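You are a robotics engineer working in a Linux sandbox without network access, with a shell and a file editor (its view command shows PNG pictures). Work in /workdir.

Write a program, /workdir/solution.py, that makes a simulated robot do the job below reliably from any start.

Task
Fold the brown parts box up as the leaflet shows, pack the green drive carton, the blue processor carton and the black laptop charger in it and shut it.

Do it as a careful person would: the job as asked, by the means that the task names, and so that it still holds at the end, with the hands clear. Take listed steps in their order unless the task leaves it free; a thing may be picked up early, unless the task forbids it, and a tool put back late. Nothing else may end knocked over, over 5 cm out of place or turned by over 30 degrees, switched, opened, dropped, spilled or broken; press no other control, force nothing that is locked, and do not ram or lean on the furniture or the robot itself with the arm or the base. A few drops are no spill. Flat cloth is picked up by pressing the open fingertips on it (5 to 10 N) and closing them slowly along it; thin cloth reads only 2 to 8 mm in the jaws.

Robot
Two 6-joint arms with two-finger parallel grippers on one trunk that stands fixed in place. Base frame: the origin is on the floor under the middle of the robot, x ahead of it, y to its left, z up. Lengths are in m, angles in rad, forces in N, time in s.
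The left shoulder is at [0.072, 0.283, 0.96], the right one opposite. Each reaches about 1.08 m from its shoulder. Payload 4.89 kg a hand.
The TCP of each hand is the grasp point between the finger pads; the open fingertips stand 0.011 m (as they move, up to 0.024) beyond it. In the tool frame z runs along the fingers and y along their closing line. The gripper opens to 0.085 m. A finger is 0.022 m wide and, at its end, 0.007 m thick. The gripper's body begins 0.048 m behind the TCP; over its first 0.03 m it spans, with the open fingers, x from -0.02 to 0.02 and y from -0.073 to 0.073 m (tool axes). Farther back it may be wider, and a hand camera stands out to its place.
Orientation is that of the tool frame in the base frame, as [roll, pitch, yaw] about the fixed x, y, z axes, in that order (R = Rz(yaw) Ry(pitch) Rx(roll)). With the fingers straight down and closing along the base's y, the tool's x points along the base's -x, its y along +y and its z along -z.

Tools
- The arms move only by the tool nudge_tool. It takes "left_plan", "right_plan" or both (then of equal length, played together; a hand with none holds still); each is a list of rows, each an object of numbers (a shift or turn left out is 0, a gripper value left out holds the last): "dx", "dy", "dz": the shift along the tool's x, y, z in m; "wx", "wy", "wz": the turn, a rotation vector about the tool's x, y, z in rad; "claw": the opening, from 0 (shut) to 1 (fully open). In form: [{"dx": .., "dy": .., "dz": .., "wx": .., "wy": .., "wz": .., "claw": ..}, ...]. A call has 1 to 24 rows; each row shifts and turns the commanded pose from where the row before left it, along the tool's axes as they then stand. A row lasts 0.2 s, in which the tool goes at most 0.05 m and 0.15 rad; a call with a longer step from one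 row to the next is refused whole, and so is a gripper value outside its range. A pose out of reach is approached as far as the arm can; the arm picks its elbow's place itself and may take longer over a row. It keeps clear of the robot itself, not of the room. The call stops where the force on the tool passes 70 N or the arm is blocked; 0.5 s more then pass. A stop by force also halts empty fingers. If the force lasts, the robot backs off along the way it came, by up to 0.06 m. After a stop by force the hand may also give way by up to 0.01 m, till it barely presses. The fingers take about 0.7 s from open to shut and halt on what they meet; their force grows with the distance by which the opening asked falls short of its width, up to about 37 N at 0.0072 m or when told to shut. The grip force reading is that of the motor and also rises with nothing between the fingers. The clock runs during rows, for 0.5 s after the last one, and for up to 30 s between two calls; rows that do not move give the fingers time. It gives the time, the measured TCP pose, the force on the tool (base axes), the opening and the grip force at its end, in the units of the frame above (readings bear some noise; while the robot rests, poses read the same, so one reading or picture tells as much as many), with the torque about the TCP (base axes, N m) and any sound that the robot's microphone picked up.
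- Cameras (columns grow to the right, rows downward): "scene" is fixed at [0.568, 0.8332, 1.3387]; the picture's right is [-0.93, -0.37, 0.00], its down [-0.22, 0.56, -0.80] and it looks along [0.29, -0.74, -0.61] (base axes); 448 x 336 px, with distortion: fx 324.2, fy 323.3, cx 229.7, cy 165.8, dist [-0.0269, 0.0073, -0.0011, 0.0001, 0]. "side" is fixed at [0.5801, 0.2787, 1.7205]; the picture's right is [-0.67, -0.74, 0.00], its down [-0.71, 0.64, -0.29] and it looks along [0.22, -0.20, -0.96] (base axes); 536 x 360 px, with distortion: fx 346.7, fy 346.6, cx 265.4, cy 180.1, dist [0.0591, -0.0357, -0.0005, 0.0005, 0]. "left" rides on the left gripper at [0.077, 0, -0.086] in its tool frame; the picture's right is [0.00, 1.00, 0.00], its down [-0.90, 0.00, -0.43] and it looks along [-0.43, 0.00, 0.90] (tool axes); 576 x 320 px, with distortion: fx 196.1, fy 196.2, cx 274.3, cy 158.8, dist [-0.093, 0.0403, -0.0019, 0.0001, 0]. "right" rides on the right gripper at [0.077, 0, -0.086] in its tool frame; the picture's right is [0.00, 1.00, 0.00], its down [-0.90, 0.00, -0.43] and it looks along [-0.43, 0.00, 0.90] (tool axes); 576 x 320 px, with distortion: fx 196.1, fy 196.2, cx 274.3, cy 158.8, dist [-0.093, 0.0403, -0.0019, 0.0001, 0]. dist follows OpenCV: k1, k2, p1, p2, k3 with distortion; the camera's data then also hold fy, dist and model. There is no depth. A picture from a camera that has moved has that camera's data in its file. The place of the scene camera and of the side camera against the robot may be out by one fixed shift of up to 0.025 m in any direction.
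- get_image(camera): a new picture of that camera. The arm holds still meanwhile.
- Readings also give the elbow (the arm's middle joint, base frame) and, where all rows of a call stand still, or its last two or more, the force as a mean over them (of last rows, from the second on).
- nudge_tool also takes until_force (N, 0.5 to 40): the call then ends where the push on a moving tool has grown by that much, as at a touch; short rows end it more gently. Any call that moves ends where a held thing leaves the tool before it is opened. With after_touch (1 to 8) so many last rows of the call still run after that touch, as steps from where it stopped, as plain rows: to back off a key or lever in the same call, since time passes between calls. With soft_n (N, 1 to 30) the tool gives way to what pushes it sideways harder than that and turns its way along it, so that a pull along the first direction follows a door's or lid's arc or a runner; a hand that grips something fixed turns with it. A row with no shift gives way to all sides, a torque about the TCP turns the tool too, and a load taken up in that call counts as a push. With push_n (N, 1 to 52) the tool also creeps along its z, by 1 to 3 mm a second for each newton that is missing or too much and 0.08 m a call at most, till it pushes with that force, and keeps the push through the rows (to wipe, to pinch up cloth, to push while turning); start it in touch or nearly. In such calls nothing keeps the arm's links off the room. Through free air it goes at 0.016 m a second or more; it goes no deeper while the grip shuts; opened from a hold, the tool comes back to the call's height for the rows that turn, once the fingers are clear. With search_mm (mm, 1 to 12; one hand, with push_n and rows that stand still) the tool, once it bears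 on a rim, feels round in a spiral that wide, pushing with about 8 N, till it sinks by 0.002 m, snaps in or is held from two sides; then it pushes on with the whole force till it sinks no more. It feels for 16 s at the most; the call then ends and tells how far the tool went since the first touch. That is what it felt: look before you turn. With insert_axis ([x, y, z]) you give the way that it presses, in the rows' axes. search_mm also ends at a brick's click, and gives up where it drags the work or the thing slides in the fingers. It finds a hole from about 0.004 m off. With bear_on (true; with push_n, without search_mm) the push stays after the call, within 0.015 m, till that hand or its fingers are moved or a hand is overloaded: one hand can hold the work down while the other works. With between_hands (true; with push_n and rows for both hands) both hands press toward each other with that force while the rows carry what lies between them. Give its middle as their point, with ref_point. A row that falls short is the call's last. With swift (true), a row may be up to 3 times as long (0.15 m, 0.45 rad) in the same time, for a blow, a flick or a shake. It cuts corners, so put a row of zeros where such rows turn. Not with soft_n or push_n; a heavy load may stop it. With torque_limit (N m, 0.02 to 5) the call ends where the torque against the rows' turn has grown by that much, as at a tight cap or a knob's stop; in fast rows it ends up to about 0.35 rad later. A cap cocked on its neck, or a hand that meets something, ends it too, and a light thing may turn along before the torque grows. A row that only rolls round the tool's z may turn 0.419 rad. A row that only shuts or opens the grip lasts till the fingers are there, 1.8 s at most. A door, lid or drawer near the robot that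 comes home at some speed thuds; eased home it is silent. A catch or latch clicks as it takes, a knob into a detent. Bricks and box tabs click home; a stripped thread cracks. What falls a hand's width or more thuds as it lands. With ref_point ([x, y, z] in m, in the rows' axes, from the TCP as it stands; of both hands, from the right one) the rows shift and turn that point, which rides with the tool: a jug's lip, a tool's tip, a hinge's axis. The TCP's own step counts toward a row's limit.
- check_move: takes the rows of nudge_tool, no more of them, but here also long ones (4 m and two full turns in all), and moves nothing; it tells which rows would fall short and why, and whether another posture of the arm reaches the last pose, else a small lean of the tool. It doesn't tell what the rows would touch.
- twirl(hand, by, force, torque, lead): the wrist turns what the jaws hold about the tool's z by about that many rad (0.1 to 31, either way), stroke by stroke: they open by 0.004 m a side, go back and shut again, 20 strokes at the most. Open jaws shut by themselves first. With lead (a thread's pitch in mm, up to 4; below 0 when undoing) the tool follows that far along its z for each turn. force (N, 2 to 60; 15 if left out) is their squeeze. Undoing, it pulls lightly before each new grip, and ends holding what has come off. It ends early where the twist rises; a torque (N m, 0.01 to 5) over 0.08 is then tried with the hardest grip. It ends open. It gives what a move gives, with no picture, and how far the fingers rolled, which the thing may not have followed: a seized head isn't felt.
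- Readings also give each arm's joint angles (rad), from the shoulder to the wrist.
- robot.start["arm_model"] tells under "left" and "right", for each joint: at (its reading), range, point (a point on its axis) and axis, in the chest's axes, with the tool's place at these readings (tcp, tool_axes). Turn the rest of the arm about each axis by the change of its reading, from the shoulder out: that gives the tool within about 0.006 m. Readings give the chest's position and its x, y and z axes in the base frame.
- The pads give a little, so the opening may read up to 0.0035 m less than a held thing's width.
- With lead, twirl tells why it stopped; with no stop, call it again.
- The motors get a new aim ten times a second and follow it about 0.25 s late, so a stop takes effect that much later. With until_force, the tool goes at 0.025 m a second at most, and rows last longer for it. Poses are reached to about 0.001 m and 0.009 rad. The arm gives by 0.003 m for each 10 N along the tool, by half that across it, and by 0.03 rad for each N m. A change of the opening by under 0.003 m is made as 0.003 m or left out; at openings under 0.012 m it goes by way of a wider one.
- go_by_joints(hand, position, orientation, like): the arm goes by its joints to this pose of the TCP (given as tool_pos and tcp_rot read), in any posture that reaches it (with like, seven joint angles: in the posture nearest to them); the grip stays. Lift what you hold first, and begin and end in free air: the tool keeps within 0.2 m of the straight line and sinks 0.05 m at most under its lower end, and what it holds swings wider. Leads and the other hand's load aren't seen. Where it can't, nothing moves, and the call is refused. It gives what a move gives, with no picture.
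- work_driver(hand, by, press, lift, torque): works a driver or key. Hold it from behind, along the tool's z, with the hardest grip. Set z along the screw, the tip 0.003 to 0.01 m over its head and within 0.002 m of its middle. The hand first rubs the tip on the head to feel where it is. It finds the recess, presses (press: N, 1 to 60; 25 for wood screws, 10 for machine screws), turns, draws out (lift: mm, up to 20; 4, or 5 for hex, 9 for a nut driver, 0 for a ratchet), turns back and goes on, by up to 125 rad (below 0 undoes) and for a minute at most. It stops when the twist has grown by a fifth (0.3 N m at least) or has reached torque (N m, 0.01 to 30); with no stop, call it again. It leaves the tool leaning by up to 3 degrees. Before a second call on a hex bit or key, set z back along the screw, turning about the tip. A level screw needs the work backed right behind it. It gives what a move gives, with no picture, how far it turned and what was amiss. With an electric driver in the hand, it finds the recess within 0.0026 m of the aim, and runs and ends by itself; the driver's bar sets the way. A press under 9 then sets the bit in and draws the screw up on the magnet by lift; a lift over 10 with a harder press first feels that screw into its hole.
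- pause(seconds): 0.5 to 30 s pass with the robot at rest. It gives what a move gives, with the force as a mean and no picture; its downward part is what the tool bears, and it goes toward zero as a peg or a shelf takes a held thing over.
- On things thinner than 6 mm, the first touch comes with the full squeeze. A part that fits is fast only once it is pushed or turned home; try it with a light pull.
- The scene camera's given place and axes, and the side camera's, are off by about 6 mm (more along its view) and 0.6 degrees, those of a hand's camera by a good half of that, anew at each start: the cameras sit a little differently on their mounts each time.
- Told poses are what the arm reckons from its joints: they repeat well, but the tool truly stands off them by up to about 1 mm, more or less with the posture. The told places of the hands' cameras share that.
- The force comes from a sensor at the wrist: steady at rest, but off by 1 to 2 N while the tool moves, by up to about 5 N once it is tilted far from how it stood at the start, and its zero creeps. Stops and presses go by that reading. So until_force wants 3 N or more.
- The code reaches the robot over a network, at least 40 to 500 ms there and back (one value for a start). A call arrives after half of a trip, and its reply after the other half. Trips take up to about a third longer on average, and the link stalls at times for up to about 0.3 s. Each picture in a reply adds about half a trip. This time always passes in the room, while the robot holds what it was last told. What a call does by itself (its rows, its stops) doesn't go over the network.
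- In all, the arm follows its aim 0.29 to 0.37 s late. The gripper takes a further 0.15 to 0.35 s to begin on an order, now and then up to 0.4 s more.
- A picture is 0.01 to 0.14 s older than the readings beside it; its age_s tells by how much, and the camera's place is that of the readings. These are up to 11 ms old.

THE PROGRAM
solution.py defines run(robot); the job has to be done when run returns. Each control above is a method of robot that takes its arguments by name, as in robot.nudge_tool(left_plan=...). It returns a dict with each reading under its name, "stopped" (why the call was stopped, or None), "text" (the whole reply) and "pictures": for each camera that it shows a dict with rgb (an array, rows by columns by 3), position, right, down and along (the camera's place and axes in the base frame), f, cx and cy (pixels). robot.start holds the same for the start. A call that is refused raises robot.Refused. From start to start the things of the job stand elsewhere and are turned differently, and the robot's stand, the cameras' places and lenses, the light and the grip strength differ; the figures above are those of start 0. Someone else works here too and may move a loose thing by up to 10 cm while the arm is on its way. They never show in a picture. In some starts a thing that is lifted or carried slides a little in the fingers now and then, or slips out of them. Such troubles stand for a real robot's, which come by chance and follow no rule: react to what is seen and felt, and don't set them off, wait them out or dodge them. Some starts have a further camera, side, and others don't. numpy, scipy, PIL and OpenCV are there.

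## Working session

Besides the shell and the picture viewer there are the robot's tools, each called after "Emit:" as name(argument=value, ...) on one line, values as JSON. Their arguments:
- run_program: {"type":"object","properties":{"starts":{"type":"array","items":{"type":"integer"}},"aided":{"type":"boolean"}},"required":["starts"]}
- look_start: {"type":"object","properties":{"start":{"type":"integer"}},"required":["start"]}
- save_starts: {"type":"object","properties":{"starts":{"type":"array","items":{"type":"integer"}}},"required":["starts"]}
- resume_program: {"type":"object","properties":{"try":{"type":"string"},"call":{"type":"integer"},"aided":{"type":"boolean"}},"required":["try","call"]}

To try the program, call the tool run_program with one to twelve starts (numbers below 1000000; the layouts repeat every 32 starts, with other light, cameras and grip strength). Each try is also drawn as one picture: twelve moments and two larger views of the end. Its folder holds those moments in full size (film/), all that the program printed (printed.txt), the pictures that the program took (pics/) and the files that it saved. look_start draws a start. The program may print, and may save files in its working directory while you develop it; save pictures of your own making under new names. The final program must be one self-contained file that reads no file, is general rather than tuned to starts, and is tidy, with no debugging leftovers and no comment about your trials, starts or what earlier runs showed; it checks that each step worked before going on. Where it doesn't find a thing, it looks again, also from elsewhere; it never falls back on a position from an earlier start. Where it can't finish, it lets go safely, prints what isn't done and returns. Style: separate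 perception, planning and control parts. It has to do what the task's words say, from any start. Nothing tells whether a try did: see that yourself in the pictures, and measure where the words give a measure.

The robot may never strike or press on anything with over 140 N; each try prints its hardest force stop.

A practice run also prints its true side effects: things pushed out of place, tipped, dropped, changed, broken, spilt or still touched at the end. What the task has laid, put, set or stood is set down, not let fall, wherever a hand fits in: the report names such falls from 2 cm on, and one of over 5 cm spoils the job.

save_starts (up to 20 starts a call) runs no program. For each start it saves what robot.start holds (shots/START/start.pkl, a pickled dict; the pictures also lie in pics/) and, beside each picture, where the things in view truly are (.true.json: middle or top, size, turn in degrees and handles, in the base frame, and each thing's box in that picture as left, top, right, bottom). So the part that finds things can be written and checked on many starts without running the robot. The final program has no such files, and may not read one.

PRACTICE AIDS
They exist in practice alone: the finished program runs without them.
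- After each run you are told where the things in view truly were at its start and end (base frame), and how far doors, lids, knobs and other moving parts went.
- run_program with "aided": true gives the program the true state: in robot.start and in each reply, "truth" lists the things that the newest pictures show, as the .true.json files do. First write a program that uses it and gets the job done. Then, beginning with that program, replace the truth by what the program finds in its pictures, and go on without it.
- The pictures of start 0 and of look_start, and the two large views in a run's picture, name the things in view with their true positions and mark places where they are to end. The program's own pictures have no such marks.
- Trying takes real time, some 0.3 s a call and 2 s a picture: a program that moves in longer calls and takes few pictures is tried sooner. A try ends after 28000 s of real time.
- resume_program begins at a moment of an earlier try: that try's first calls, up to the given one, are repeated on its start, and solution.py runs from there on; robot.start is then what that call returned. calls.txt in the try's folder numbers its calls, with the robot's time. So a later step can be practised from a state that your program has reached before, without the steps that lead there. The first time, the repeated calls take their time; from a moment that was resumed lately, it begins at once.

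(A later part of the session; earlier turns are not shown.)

View /workdir/tmp/all0.png

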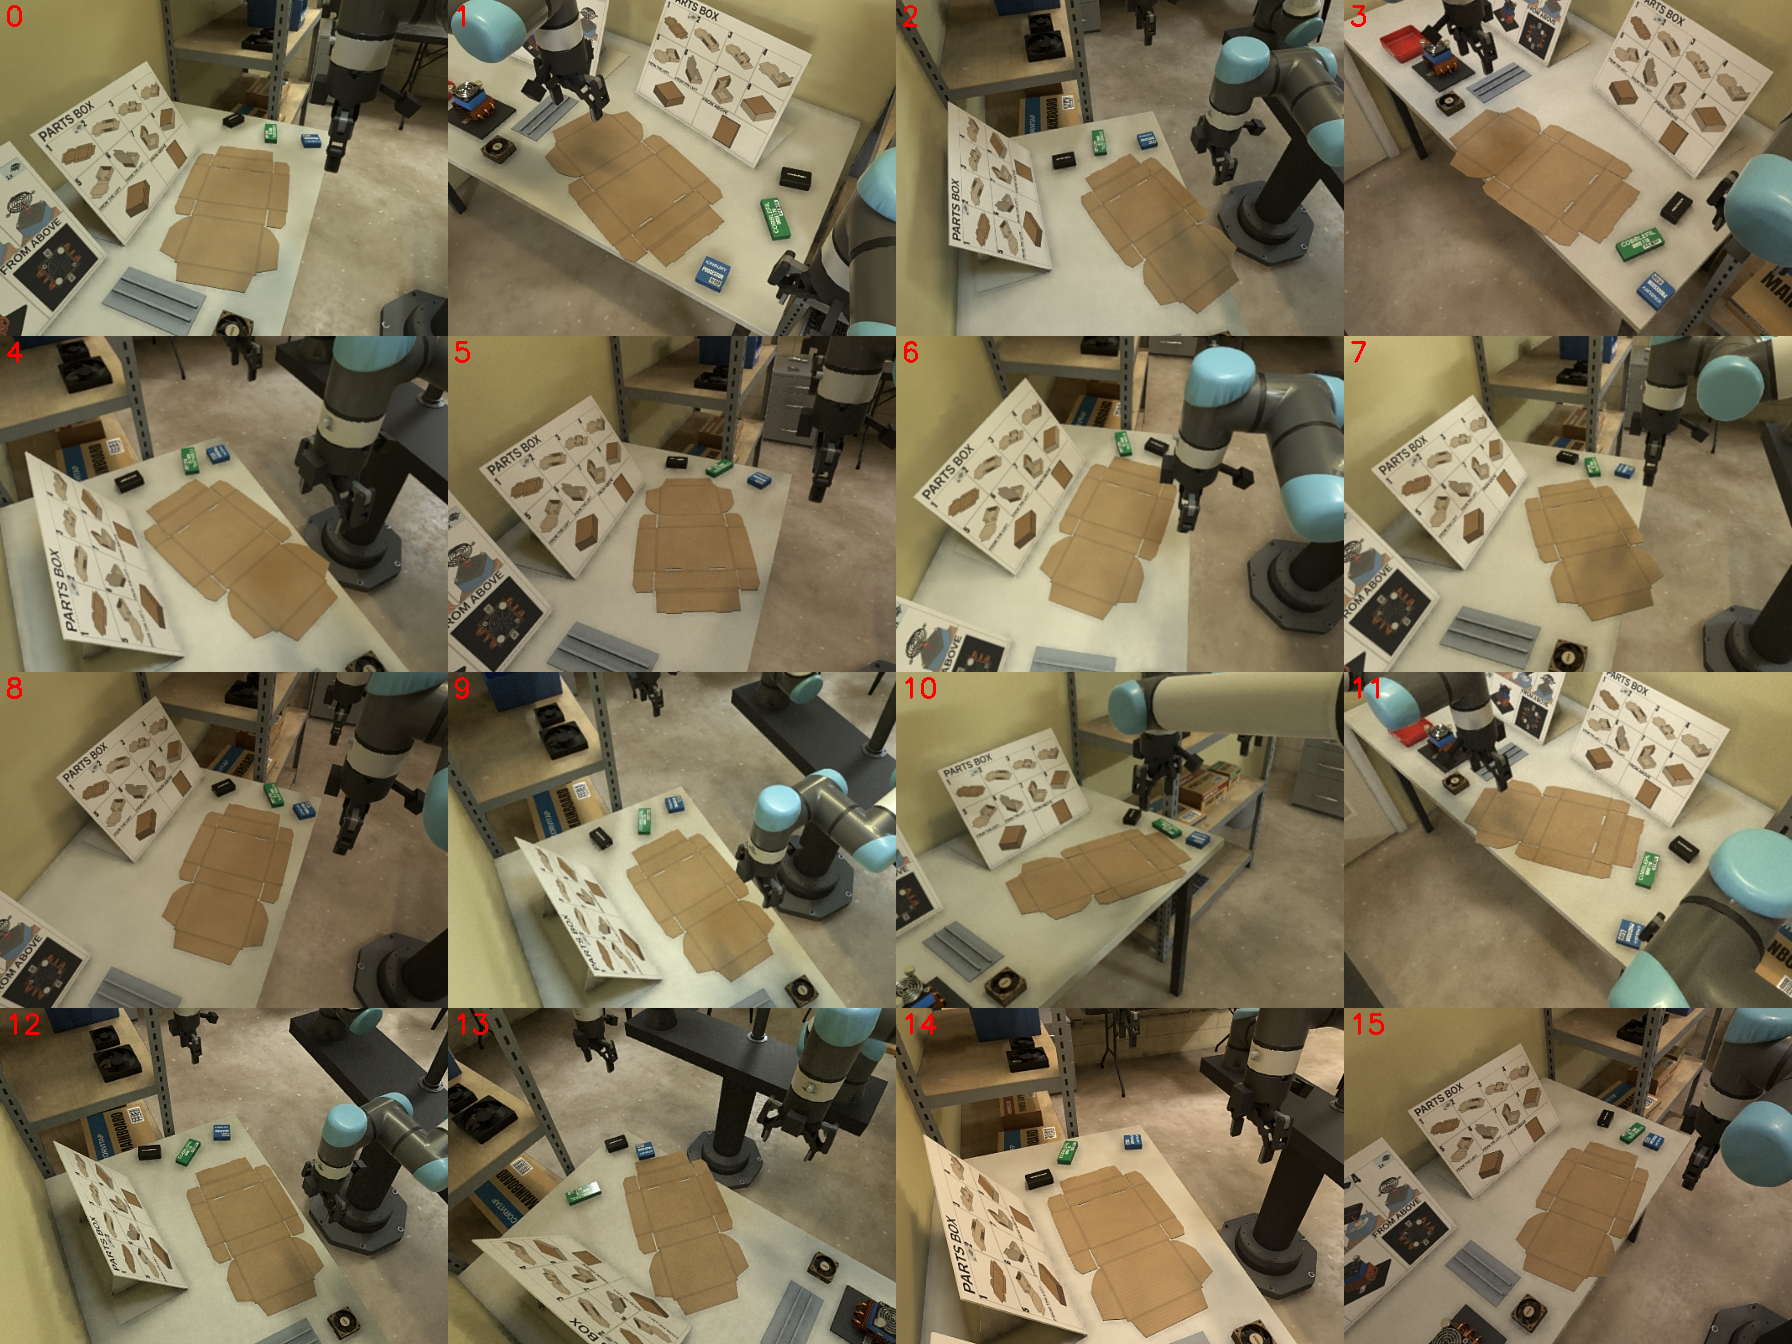

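View /workdir/tmp/all1.png

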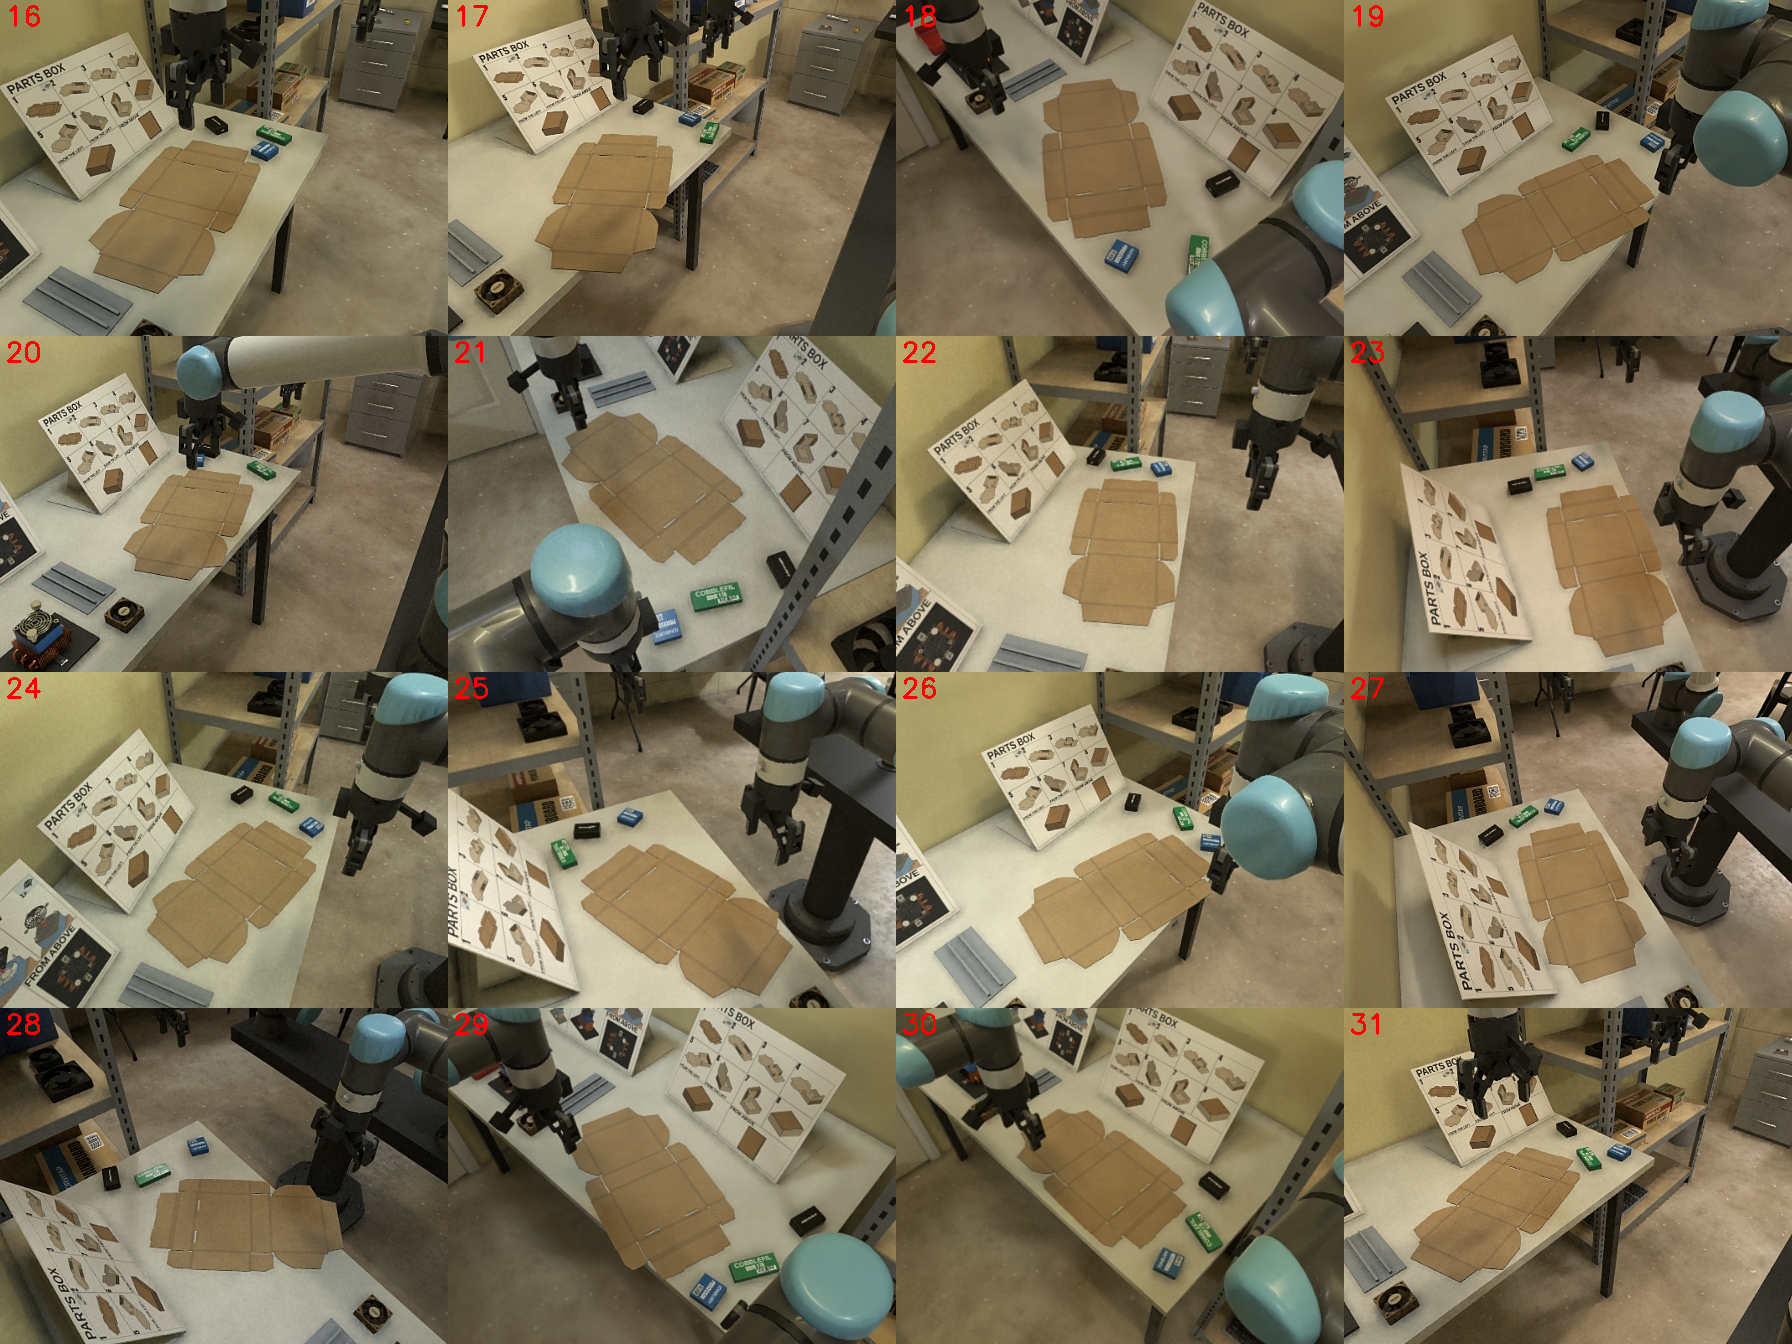

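```bash
cd /workdir; python3 -c "
import json,glob,pickle,numpy as np,collections
acc=collections.defaultdict(list); meta={}
for s in range(32):
    T={}
    for f in glob.glob(f'shots/{s}/pics/*.true.json'):
        for t in json.load(open(f))['things']: T[t['name']]=t
    b=T['brown parts box']; c=np.array(b['centre'])
    if 'brown parts box lid flap' in T:
        d=np.array(T['brown parts box lid flap']['pivot'])-c; yaw=np.arctan2(d[1],d[0])-np.pi/2
    else: continue
    R=np.array([[np.cos(yaw),-np.sin(yaw),0],[np.sin(yaw),np.cos(yaw),0],[0,0,1]])
    for n,t in T.items():
        if n.startswith('brown'):
            for k in ['centre','pivot','top']:
                if k in t: acc[n,k].append(R.T@(np.array(t[k])-c))
            if 'handles' in t:
                for i,h in enumerate(t['handles']): acc[n,'h%d'%i].append(R.T@(np.array(h)-c))
            if 'axis' in t: acc[n,'axis'].append(R.T@np.array(t['axis'])/1000)
            meta[n]={k:v for k,v in t.items() if k in ('shut_open','now','size')}
    o=lambda n:(T[n]['centre'][:2],T[n].get('yaw')) if n in T else None
    print(s,round(np.degrees(yaw),1),o('dirty fan'),o('large case fan'),o('ribbed parts rest'))
for k in sorted(acc): print(k,len(acc[k]),np.round(np.mean(acc[k],0)*1000,1),np.round(np.std(acc[k],0)*1000,1),meta[k[0]])
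"
```

```text
0 10.6 ([0.66, 0.56], -90.0) ([0.91, -0.38], -90.0) None
2 20.6 None ([0.91, -0.38], -90.0) None
3 9.8 ([0.66, 0.61], -90.0) ([0.91, -0.33], -90.0) ([0.825, 0.6], -90.0)
4 16.6 ([0.66, 0.56], -90.0) None ([0.825, 0.55], -90.0)
6 -11.9 None ([0.96, -0.33], -90.0) None
7 32.2 None ([0.91, -0.38], -90.0) None
9 4.4 ([0.66, 0.56], -90.0) ([0.91, -0.38], -90.0) None
11 26.4 ([0.66, 0.56], -90.0) None None
12 -3.2 ([0.66, 0.56], -90.0) ([0.91, -0.38], -90.0) None
14 5.7 ([0.66, 0.56], -90.0) ([0.91, -0.38], -90.0) None
15 11.5 None None None
16 7.4 ([0.66, 0.56], -90.0) None ([0.825, 0.55], -90.0)
17 30.3 None ([0.91, -0.38], -90.0) None
20 16.8 None ([0.91, -0.38], -90.0) None
21 19.2 None None None
22 8.9 ([0.71, 0.46], -90.0) None None
23 -1.1 ([0.71, 0.46], -90.0) None ([0.875, 0.45], -90.0)
25 25.0 ([0.66, 0.51], -90.0) ([0.91, -0.43], -90.0) None
27 -5.1 ([0.66, 0.56], -90.0) ([0.91, -0.38], -90.0) None
28 48.9 ([0.66, 0.56], -90.0) ([0.91, -0.38], -90.0) None
29 -18.3 ([0.71, 0.51], -90.0) None None
30 -1.5 None ([0.96, -0.38], -90.0) None
31 17.2 None ([0.91, -0.38], -90.0) None
('brown parts box', 'centre') 23 [0. 0. 0.] [0. 0. 0.] {'size': [0.183, 0.153, 0.003]}
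('brown parts box back wall', 'axis') 23 [ 1. -0.  0.] [0. 0. 0.] {'now': -0.0, 'shut_open': [90.0, 0.0]}
('brown parts box back wall', 'centre') 23 [-1.000e-01  1.022e+02  0.000e+00] [0.3 0.4 0. ] {'now': -0.0, 'shut_open': [90.0, 0.0]}
('brown parts box back wall', 'pivot') 23 [-0.  76.5  0. ] [0.3 0.4 0. ] {'now': -0.0, 'shut_open': [90.0, 0.0]}
('brown parts box front wall', 'axis') 3 [-1. -0.  0.] [0. 0. 0.] {'now': -0.0, 'shut_open': [90.0, 0.0]}
('brown parts box front wall', 'centre') 3 [ 1.000e-01 -1.019e+02  0.000e+00] [0.4 0.3 0. ] {'now': -0.0, 'shut_open': [90.0, 0.0]}
('brown parts box front wall', 'pivot') 3 [  0.2 -76.3   0. ] [0.4 0.3 0. ] {'now': -0.0, 'shut_open': [90.0, 0.0]}
('brown parts box inner wall', 'axis') 4 [-1. -0.  0.] [0. 0. 0.] {'now': -0.0, 'shut_open': [90.0, 0.0]}
('brown parts box inner wall', 'centre') 4 [ 1.000e-01 -1.596e+02  0.000e+00] [0.1 0.3 0. ] {'now': -0.0, 'shut_open': [90.0, 0.0]}
('brown parts box inner wall', 'h0') 4 [  -0.  -176.8    0. ] [0.5 0.2 0. ] {'now': -0.0, 'shut_open': [90.0, 0.0]}
('brown parts box inner wall', 'pivot') 4 [   0.  -134.5    0. ] [0.2 0.3 0. ] {'now': -0.0, 'shut_open': [90.0, 0.0]}
('brown parts box inside', 'top') 23 [-0.1  1.5  2. ] [0.4 0.5 0. ] {'size': [0.156, 0.116]}
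('brown parts box left back ear', 'axis') 23 [ 1. -0.  0.] [0. 0. 0.] {'now': 0.0, 'shut_open': [90.0, 0.0]}
('brown parts box left back ear', 'centre') 23 [-117.   101.7    0. ] [0.4 0.4 0. ] {'now': 0.0, 'shut_open': [90.0, 0.0]}
('brown parts box left back ear', 'h0') 23 [-107.   123.6    0. ] [0.3 0.4 0. ] {'now': 0.0, 'shut_open': [90.0, 0.0]}
('brown parts box left back ear', 'pivot') 23 [-117.9   73.1    0. ] [0.3 0.4 0. ] {'now': 0.0, 'shut_open': [90.0, 0.0]}
('brown parts box left front ear', 'axis') 15 [-1.  0.  0.] [0. 0. 0.] {'now': -0.0, 'shut_open': [90.0, 0.0]}
('brown parts box left front ear', 'centre') 15 [-117.1 -102.7    0. ] [0.5 0.3 0. ] {'now': -0.0, 'shut_open': [90.0, 0.0]}
('brown parts box left front ear', 'h0') 15 [-106.7 -125.3    0. ] [0.4 0.4 0. ] {'now': -0.0, 'shut_open': [90.0, 0.0]}
('brown parts box left front ear', 'pivot') 15 [-117.7  -73.2    0. ] [0.6 0.4 0. ] {'now': -0.0, 'shut_open': [90.0, 0.0]}
('brown parts box left lid wing', 'axis') 23 [0. 1. 0.] [0. 0. 0.] {'now': 0.0, 'shut_open': [90.0, 0.0]}
('brown parts box left lid wing', 'centre') 23 [-106.5  202.4    0. ] [0.3 0.4 0. ] {'now': 0.0, 'shut_open': [90.0, 0.0]}
('brown parts box left lid wing', 'h0') 23 [-122.   214.4    0. ] [0.4 0.3 0. ] {'now': 0.0, 'shut_open': [90.0, 0.0]}
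('brown parts box left lid wing', 'pivot') 23 [-87.  199.4   0. ] [0.3 0.3 0. ] {'now': 0.0, 'shut_open': [90.0, 0.0]}
('brown parts box left side', 'axis') 20 [0. 1. 0.] [0. 0. 0.] {'now': 0.0, 'shut_open': [90.0, 0.0]}
('brown parts box left side', 'centre') 20 [-117.2   -0.     0. ] [0.4 0.4 0. ] {'now': 0.0, 'shut_open': [90.0, 0.0]}
('brown parts box left side', 'pivot') 20 [-91.7  -0.    0. ] [0.4 0.5 0. ] {'now': 0.0, 'shut_open': [90.0, 0.0]}
('brown parts box lid', 'axis') 23 [ 1. -0.  0.] [0. 0. 0.] {'now': 0.0, 'shut_open': [90.0, 0.0]}
('brown parts box lid', 'centre') 23 [ -0.  199.3   0. ] [0.3 0.4 0. ] {'now': 0.0, 'shut_open': [90.0, 0.0]}
('brown parts box lid', 'pivot') 23 [ -0.  127.6   0. ] [0.4 0.4 0. ] {'now': 0.0, 'shut_open': [90.0, 0.0]}
('brown parts box lid flap', 'axis') 23 [ 1. -0.  0.] [0. 0. 0.] {'now': 0.0, 'shut_open': [90.0, 0.0]}
('brown parts box lid flap', 'centre') 23 [  0.  291.6   0. ] [0.4 0.4 0. ] {'now': 0.0, 'shut_open': [90.0, 0.0]}
('brown parts box lid flap', 'h0') 23 [1.000e-01 3.055e+02 0.000e+00] [0.4 0.3 0. ] {'now': 0.0, 'shut_open': [90.0, 0.0]}
('brown parts box lid flap', 'pivot') 23 [  0.  270.5   0. ] [0.  0.4 0. ] {'now': 0.0, 'shut_open': [90.0, 0.0]}
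('brown parts box right back ear', 'axis') 14 [ 1. -0.  0.] [0. 0. 0.] {'now': 0.0, 'shut_open': [90.0, 0.0]}
('brown parts box right back ear', 'centre') 14 [117.  101.5   0. ] [0.2 0.6 0. ] {'now': 0.0, 'shut_open': [90.0, 0.0]}
('brown parts box right back ear', 'h0') 14 [112.8 123.6   0. ] [0.3 0.5 0. ] {'now': 0.0, 'shut_open': [90.0, 0.0]}
('brown parts box right back ear', 'pivot') 14 [117.7  73.1   0. ] [0.3 0.5 0. ] {'now': 0.0, 'shut_open': [90.0, 0.0]}
('brown parts box right lid wing', 'axis') 14 [-0. -1.  0.] [0. 0. 0.] {'now': 0.0, 'shut_open': [90.0, 0.0]}
('brown parts box right lid wing', 'centre') 14 [106.3 202.4   0. ] [0.3 0.5 0. ] {'now': 0.0, 'shut_open': [90.0, 0.0]}
('brown parts box right lid wing', 'h0') 14 [122.2 214.4   0. ] [0.2 0.5 0. ] {'now': 0.0, 'shut_open': [90.0, 0.0]}
('brown parts box right lid wing', 'pivot') 14 [ 87.  199.2   0. ] [0.4 0.5 0. ] {'now': 0.0, 'shut_open': [90.0, 0.0]}
('brown parts box right side', 'axis') 2 [-0. -1.  0.] [0. 0. 0.] {'now': 0.0, 'shut_open': [90.0, 0.0]}
('brown parts box right side', 'centre') 2 [116.9   0.3   0. ] [0.2 0.4 0. ] {'now': 0.0, 'shut_open': [90.0, 0.0]}
('brown parts box right side', 'pivot') 2 [91.2 -0.2  0. ] [0.1 0.3 0. ] {'now': 0.0, 'shut_open': [90.0, 0.0]}
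('brown parts box wall top', 'axis') 4 [-1. -0.  0.] [0. 0. 0.] {'now': -0.0, 'shut_open': [90.0, 0.0]}
('brown parts box wall top', 'centre') 4 [   0. -131.    0.] [0.7 0.3 0. ] {'now': -0.0, 'shut_open': [90.0, 0.0]}
('brown parts box wall top', 'pivot') 4 [   0.3 -127.6    0. ] [0.2 0.1 0. ] {'now': -0.0, 'shut_open': [90.0, 0.0]}
```

```bash
cd /workdir; cat > solution.py <<'EOF'
import time, numpy as np
from scipy.spatial.transform import Rotation as Rot

def pose(r,h):
    return np.array(r[h+'_tool_pos']), Rot.from_euler('xyz',r[h+'_tcp_rot']).as_matrix()
def rows(p0,R0,p1,R1,claw=None,step=0.04,turn=0.14):
    w=Rot.from_matrix(R0.T@R1).as_rotvec()
    n=int(max(1,np.ceil(np.linalg.norm(p1-p0)/step),np.ceil(np.linalg.norm(w)/turn)))
    out=[];R=R0
    for i in range(n):
        d=R.T@(p1-p0)/n
        row=dict(dx=d[0],dy=d[1],dz=d[2],wx=w[0]/n,wy=w[1]/n,wz=w[2]/n)
        row={k:float(v) for k,v in row.items()}
        if claw is not None: row['claw']=claw
        out.append(row); R=R@Rot.from_rotvec(w/n).as_matrix()
    return out
def run(robot):
    r=robot.start
    print([k for k in dir(robot) if not k.startswith('__')])
    D=np.diag([-1.,1,-1])
    def go(h,p,R,claw=None):
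        nonlocal r
        t=time.time()
        r=robot.nudge_tool(**{h+'_plan':rows(*pose(r,h),np.array(p),R,claw)})
        print(time.time()-t, list(r['pictures']), [k for k in r]); print(r['text'])
    Ry=lambda a:Rot.from_euler('y',a,degrees=True).as_matrix()
    go('left',[0.85,0.2,0.98],Ry(-25)@D)
    x=robot.get_image(camera='left'); print(x['text'], list(x))
    go('left',[0.98,0.2,0.93],Ry(-25)@D)
    robot.get_image(camera='left')
    go('left',[0.85,0.2,0.92],Ry(20)@D)
    robot.get_image(camera='left')
    go('left',[0.85,0.08,0.86],Ry(20)@D,0.0)
    robot.get_image(camera='left')
    go('left',[0.80,0.36,0.86],Ry(20)@D,0.0)
    robot.get_image(camera='left')
    x=robot.get_image(camera='scene')
    x=robot.check_move(left_plan=[dict(dx=-0.6)]); print(x)
    x=robot.pause(seconds=0.5); print(x)
EOF
```

```text
(no output)
```

Emit:
run_program(starts=[0], aided=true)

```text
start 0: the program ran to its end; ended at 12 s after 13 calls; force stops 0; side effects: none; picture: runs/003_start0/film.png
truly, at the start (base frame, m): brown parts box middle [0.796, 0.176, 0.741], turned 11.0 degrees; green drive carton middle [0.782, -0.114, 0.749], turned 107.0 degrees; brown parts box inside top [0.796, 0.178, 0.743], turned 11.0 degrees; blue processor carton middle [0.646, -0.115, 0.75], turned 23.0 degrees; black laptop charger middle [0.927, -0.143, 0.753], turned -114.0 degrees; brown parts box left lid wing middle [0.654, 0.355, 0.741], turned to 0.0 degrees (shut 90.0, open 0.0); brown parts box left back ear middle [0.663, 0.254, 0.741], turned to 0.0 degrees (shut 90.0, open 0.0); large fan rotor middle [0.91, -0.38, 0.961], turned to 0.0 degrees (shut 0.0, open 360.0); large case fan middle [0.91, -0.38, 0.96], turned -90.0 degrees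; brown parts box lid middle [0.759, 0.372, 0.741], turned to 0.0 degrees (shut 90.0, open 0.0); brown parts box left side middle [0.681, 0.154, 0.741], turned to 0.0 degrees (shut 90.0, open 0.0); brown parts box back wall middle [0.777, 0.277, 0.741], turned to -0.0 degrees (shut 90.0, open 0.0); brown parts box lid flap middle [0.742, 0.463, 0.741], turned to 0.0 degrees (shut 90.0, open 0.0); dirty fan middle [0.66, 0.56, 0.752], turned -90.0 degrees; brown parts box left front ear middle [0.701, 0.053, 0.741], turned to -0.0 degrees (shut 90.0, open 0.0); small fan rotor middle [0.91, -0.52, 0.961], turned to 0.0 degrees (shut 0.0, open 360.0)
truly, at the end (base frame, m): brown parts box middle [0.796, 0.176, 0.741], turned 11.0 degrees; green drive carton middle [0.782, -0.114, 0.749], turned 107.0 degrees; brown parts box inside top [0.796, 0.178, 0.743], turned 11.0 degrees; blue processor carton middle [0.646, -0.115, 0.75], turned 23.0 degrees; black laptop charger middle [0.927, -0.143, 0.753], turned -114.0 degrees; brown parts box lid middle [0.759, 0.372, 0.741], turned to 0.0 degrees (shut 90.0, open 0.0); brown parts box right lid wing middle [0.863, 0.395, 0.741], turned to 0.0 degrees (shut 90.0, open 0.0); brown parts box back wall middle [0.777, 0.277, 0.741], turned to -0.0 degrees (shut 90.0, open 0.0); brown parts box right back ear middle [0.892, 0.298, 0.741], turned to 0.0 degrees (shut 90.0, open 0.0); brown parts box lid flap middle [0.742, 0.463, 0.741], turned to 0.0 degrees (shut 90.0, open 0.0); brown parts box left lid wing middle [0.654, 0.355, 0.741], turned to 0.0 degrees (shut 90.0, open 0.0); brown parts box left back ear middle [0.663, 0.254, 0.741], turned to 0.0 degrees (shut 90.0, open 0.0); ribbed parts rest middle [0.825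, 0.55, 0.746], turned -90.0 degrees; brown parts box right side middle [0.912, 0.198, 0.741], turned to 0.0 degrees (shut 90.0, open 0.0); brown parts box left side middle [0.681, 0.154, 0.741], turned to 0.0 degrees (shut 90.0, open 0.0); dirty fan middle [0.66, 0.56, 0.752], turned -90.0 degrees
truly, parts that move: brown parts box left lid wing turns from 90 (shut) to 0 (open) degrees: 0 at the start, 0 to 0 on the way, 0 at the end; brown parts box left back ear turns from 90 (shut) to 0 (open) degrees: 0 at the start, 0 to 0 on the way, 0 at the end; large fan rotor turns from 0 (shut) to 360 (open) degrees: 0 at the start, 0 to 0 on the way, 0 at the end; brown parts box lid turns from 90 (shut) to 0 (open) degrees: 0 at the start, 0 to 0 on the way, 0 at the end; brown parts box left side turns from 90 (shut) to 0 (open) degrees: 0 at the start, 0 to 0 on the way, 0 at the end; brown parts box back wall turns from 90 (shut) to 0 (open) degrees: -0 at the start, -0 to -0 on the way, -0 at the end; brown parts box lid flap turns from 90 (shut) to 0 (open) degrees: 0 at the start, 0 to 0 on the way, 0 at the end; brown parts box left front ear turns from 90 (shut) to 0 (open) degrees: -0 at the start, -0 to -0 on the way, -0 at the end
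6], 'yaw': 11.0}, {'name': 'blue processor carton', 'centre': [0.646, -0.115, 0.75], 'size': [0.055, 0.055, 0.02], 'yaw': 23.0, 'tilt': 0, 'foot_top_z': [0.74, 0.76]}, {'name': 'black laptop charger', 'centre': [0.927, -0.143, 0.753], 'size': [0.072, 0.044, 0.026], 'yaw': -114.0, 'tilt': 0, 'foot_top_z': [0.74, 0.766]}, {'name': 'brown parts box lid', 'centre': [0.759, 0.372, 0.741], 'moves': 'turns', 'axis': [0.98, 0.19, 0.0], 'pivot': [0.773, 0.301, 0.741], 'now': 0.0, 'shut_open': [90.0, 0.0]}, {'name': 'brown parts box right lid wing', 'centre': [0.863, 0.395, 0.741], 'handles': [[0.876, 0.41, 0.741]], 'moves': 'turns', 'axis': [0.19, -0.98, 0.0], 'pivot': [0.845, 0.388, 0.741], 'now': 0.0, 'shut_open': [90.0, 0.0]}, {'name': 'brown parts box back wall', 'centre': [0.777, 0.277, 0.741], 'moves': 'turns', 'axis': [0.98, 0.19, 0.0], 'pivot': [0.782, 0.251, 0.741], 'now': -0.0, 'shut_open': [90.0, 0.0]}, {'name': 'brown parts box right back ear', 'centre': [0.892, 0.298, 0.741], 'handles': [[0.884, 0.319, 0.741]], 'moves': 'turns', 'axis': [0.98, 0.19, 0.0], 'pivot': [0.898, 0.27, 0.741], 'now': 0.0, 'shut_open': [90.0, 0.0]}, {'name': 'brown parts box lid flap', 'centre': [0.742, 0.463, 0.741], 'handles': [[0.739, 0.476, 0.741]], 'moves': 'turns', 'axis': [0.98, 0.19, 0.0], 'pivot': [0.746, 0.442, 0.741], 'now': 0.0, 'shut_open': [90.0, 0.0]}, {'name': 'brown parts box left lid wing', 'centre': [0.654, 0.355, 0.741], 'handles': [[0.637, 0.364, 0.741]], 'moves': 'turns', 'axis': [-0.19, 0.98, 0.0], 'pivot': [0.674, 0.356, 0.741], 'now': 0.0, 'shut_open': [90.0, 0.0]}, {'name': 'brown parts box left back ear', 'centre': [0.663, 0.254, 0.741], 'handles': [[0.668, 0.278, 0.741]], 'moves': 'turns', 'axis': [0.98, 0.19, 0.0], 'pivot': [0.667, 0.226, 0.741], 'now': 0.0, 'shut_open':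 [90.0, 0.0]}, {'name': 'ribbed parts rest', 'centre': [0.825, 0.55, 0.746], 'size': [0.09, 0.18, 0.012], 'yaw': -90.0, 'tilt': 0, 'foot_top_z': [0.74, 0.752]}, {'name': 'brown parts box right side', 'centre': [0.912, 0.198, 0.741], 'moves': 'turns', 'axis': [0.19, -0.98, 0.0], 'pivot': [0.886, 0.193, 0.741], 'now': 0.0, 'shut_open': [90.0, 0.0]}, {'name': 'brown parts box left side', 'centre': [0.681, 0.154, 0.741], 'moves': 'turns', 'axis': [-0.19, 0.98, 0.0], 'pivot': [0.707, 0.159, 0.741], 'now': 0.0, 'shut_open': [90.0, 0.0]}, {'name': 'dirty fan', 'centre': [0.66, 0.56, 0.752], 'size': [0.06, 0.06, 0.025], 'yaw': -90.0, 'tilt': 0, 'foot_top_z': [0.74, 0.765]}], 'pictures': {}}
```

```bash
cd /workdir; ls -R runs/003_start0; cat runs/003_start0/calls.txt | cut -c1-300; cut -c1-600 runs/003_start0/printed.txt | grep -v "^\(left\|right\)_" | head -80
```

```text
runs/003_start0:
calls.txt
film
film.png
pics
printed.txt
solution.py

runs/003_start0/film:
00_0s.png
01_0s.png
02_6s.png
03_6s.png
04_6s.png
05_6s.png
06_11s.png
07_11s.png
08_11s.png
09_11s.png
10_12s.png
11_12s.png

runs/003_start0/pics:
000_left.json
000_left.png
000_right.json
000_right.png
000_scene.json
000_scene.png
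000_side.json
000_side.png
002_left.json
002_left.png
004_left.json
004_left.png
007_left.json
007_left.png
009_left.json
009_left.png
011_left.json
011_left.png
012_scene.json
012_scene.png
1 2.3 s nudge_tool
2 2.4 s get_image
3 4.1 s nudge_tool
4 4.2 s get_image
5 6.3 s nudge_tool
6 6.4 s get_image
7 8.2 s nudge_tool
8 8.3 s get_image
9 10.3 s nudge_tool
10 10.4 s get_image
11 10.6 s get_image
12 10.7 s check_move
13 11.8 s pause
['Refused', '_answer', '_n', 'start']
1.7353758811950684 [] ['stopped', 'text', 'clock', 'left_tool_pos', 'left_tcp_rot', 'left_contact_force', 'left_ft_torque', 'left_finger_gap', 'left_finger_force', 'left_joint angles', 'left_elbow', 'right_tool_pos', 'right_tcp_rot', 'right_contact_force', 'right_ft_torque', 'right_finger_gap', 'right_finger_force', 'right_joint angles', 'right_elbow', "left joints allow a turn about the tool's z of", 'chest position', 'chest axes', 'truth', 'pictures']
clock: 2.3
left joints allow a turn about the tool's z of: [3.142, -2.793]
chest position: [-0.0001, -0.0001, 0.9599]
chest axes: [[1.0, -0.0002, 0.0001], [0.0002, 1.0, 0.0001], [-0.0001, -0.0001, 1.0]]
taken ['stopped', 'text', 'taken', 'truth', 'pictures']
1.0451860427856445 [] ['stopped', 'text', 'clock', 'left_tool_pos', 'left_tcp_rot', 'left_contact_force', 'left_ft_torque', 'left_finger_gap', 'left_finger_force', 'left_joint angles', 'left_elbow', 'right_tool_pos', 'right_tcp_rot', 'right_contact_force', 'right_ft_torque', 'right_finger_gap', 'right_finger_force', 'right_joint angles', 'right_elbow', "left joints allow a turn about the tool's z of", 'chest position', 'chest axes', 'truth', 'pictures']
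clock: 4.1
left joints allow a turn about the tool's z of: [3.142, -2.967]
chest position: [0.0001, 0.0, 0.9599]
chest axes: [[1.0, -0.0001, -0.0001], [0.0001, 1.0, 0.0], [0.0001, 0.0, 1.0]]
1.339820146560669 [] ['stopped', 'text', 'clock', 'left_tool_pos', 'left_tcp_rot', 'left_contact_force', 'left_ft_torque', 'left_finger_gap', 'left_finger_force', 'left_joint angles', 'left_elbow', 'left hand out of reach, approached as far as the arm can', 'right_tool_pos', 'right_tcp_rot', 'right_contact_force', 'right_ft_torque', 'right_finger_gap', 'right_finger_force', 'right_joint angles', 'right_elbow', "left joints allow a turn about the tool's z of", 'chest position', 'chest axes', 'truth', 'pictures']
clock: 6.3
left hand out of reach, approached as far as the arm can: row 6 (row 6: joint 3 at its end (1 is at the shoulder); short by 0.009 m and 0.07 rad)
left joints allow a turn about the tool's z of: [3.142, -2.967]
chest position: [-0.0, 0.0, 0.9599]
chest axes: [[1.0, 0.0, 0.0], [0.0, 1.0, 0.0], [0.0, 0.0, 1.0]]
1.2754344940185547 [] ['stopped', 'text', 'clock', 'left_tool_pos', 'left_tcp_rot', 'left_contact_force', 'left_ft_torque', 'left_finger_gap', 'left_finger_force', 'left_joint angles', 'left_elbow', 'left hand out of reach, approached as far as the arm can', 'right_tool_pos', 'right_tcp_rot', 'right_contact_force', 'right_ft_torque', 'right_finger_gap', 'right_finger_force', 'right_joint angles', 'right_elbow', "left joints allow a turn about the tool's z of", 'chest position', 'chest axes', 'truth', 'pictures']
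clock: 8.2
left hand out of reach, approached as far as the arm can: row 1 (row 1: joint 3 at its end (1 is at the shoulder); short by 0.012 m and 0.017 rad)
left joints allow a turn about the tool's z of: [3.142, -2.793]
chest position: [-0.0, 0.0, 0.9599]
chest axes: [[1.0, 0.0, 0.0], [0.0, 1.0, 0.0], [0.0, 0.0, 1.0]]
1.926914930343628 [] ['stopped', 'text', 'clock', 'left_tool_pos', 'left_tcp_rot', 'left_contact_force', 'left_ft_torque', 'left_finger_gap', 'left_finger_force', 'left_joint angles', 'left_elbow', 'right_tool_pos', 'right_tcp_rot', 'right_contact_force', 'right_ft_torque', 'right_finger_gap', 'right_finger_force', 'right_joint angles', 'right_elbow', "left joints allow a turn about the tool's z of", 'chest position', 'chest axes', 'truth', 'pictures']
clock: 10.3
left joints allow a turn about the tool's z of: [2.967, -3.142]
chest position: [-0.0, 0.0, 0.9599]
chest axes: [[1.0, 0.0002, 0.0], [-0.0002, 1.0, 0.0001], [0.0, -0.0001, 1.0]]
{'stopped': None, 'text': 'left hand would fall short: row 1 (row 1: joint 3 at its end (1 is at the shoulder); short by 0.507 m and 0.0 rad; no clear posture reaches the last pose from here)', 'left hand would fall short': 'row 1 (row 1: joint 3 at its end (1 is at the shoulder); short by 0.507 m and 0.0 rad; no clear posture reaches the last pose from here)', 'truth': [{'name': 'brown parts box', 'centre': [0.796, 0.176, 0.741], 'size': [0.183, 0.153, 0.003], 'yaw': 11.0, 'tilt': 0, 'foot_top_z': [0.74, 0.743]}, {'name': 'green drive carton', 'centre': [0.782, -0.114, 0.749], 'size': [0.1, 0
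{'stopped': None, 'text': 'clock: 11.8\nleft_tool_pos: [0.7993, 0.3597, 0.8594]\nleft_tcp_rot: [-3.14, -0.347, 3.14]\nleft_contact_force: [-0.6, 0.2, -0.2]\nleft_mean force: [-0.62, 0.15, -0.33]\nleft_ft_torque: [-0.03, -0.07, 0.02]\nleft_finger_gap: 0.0\nleft_finger_force: 29.0\nleft_joint angles: [-0.091, 0.922, 0.0, 0.895, 1.473, 1.6, -0.087]\nleft_elbow: [0.3979, 0.4439, 1.2169]\nright_tool_pos: [0.6365, -0.2249, 1.0206]\nright_tcp_rot: [3.14, 0.0, 3.14]\nright_contact_force: [-0.1, -0.1, 0.6]\nright_mean force: [-0.35, 0.07, 0.34]\nright_ft_torque: [0.02, -0.02, -0.01]\nright_finger_gap: 
```

```bash
cd /workdir; python3 -c "
import cv2,numpy as np
P='runs/003_start0/pics/'
u=lambda n,f=3:cv2.resize(cv2.imread(P+n),None,fx=f,fy=f,interpolation=cv2.INTER_CUBIC)
cv2.imwrite('tmp/a.png',u('004_left.png'))
cv2.imwrite('tmp/b.png',np.vstack([u('007_left.png',2),u('009_left.png',2),u('011_left.png',2)]))
"; python3 -c "
from PIL import Image
print(Image.open('/workdir/runs/003_start0/film.png').size, Image.open('/workdir/runs/003_start0/film/00_0s.png').size)"
```

```text
(1280, 1000) (640, 400)
```

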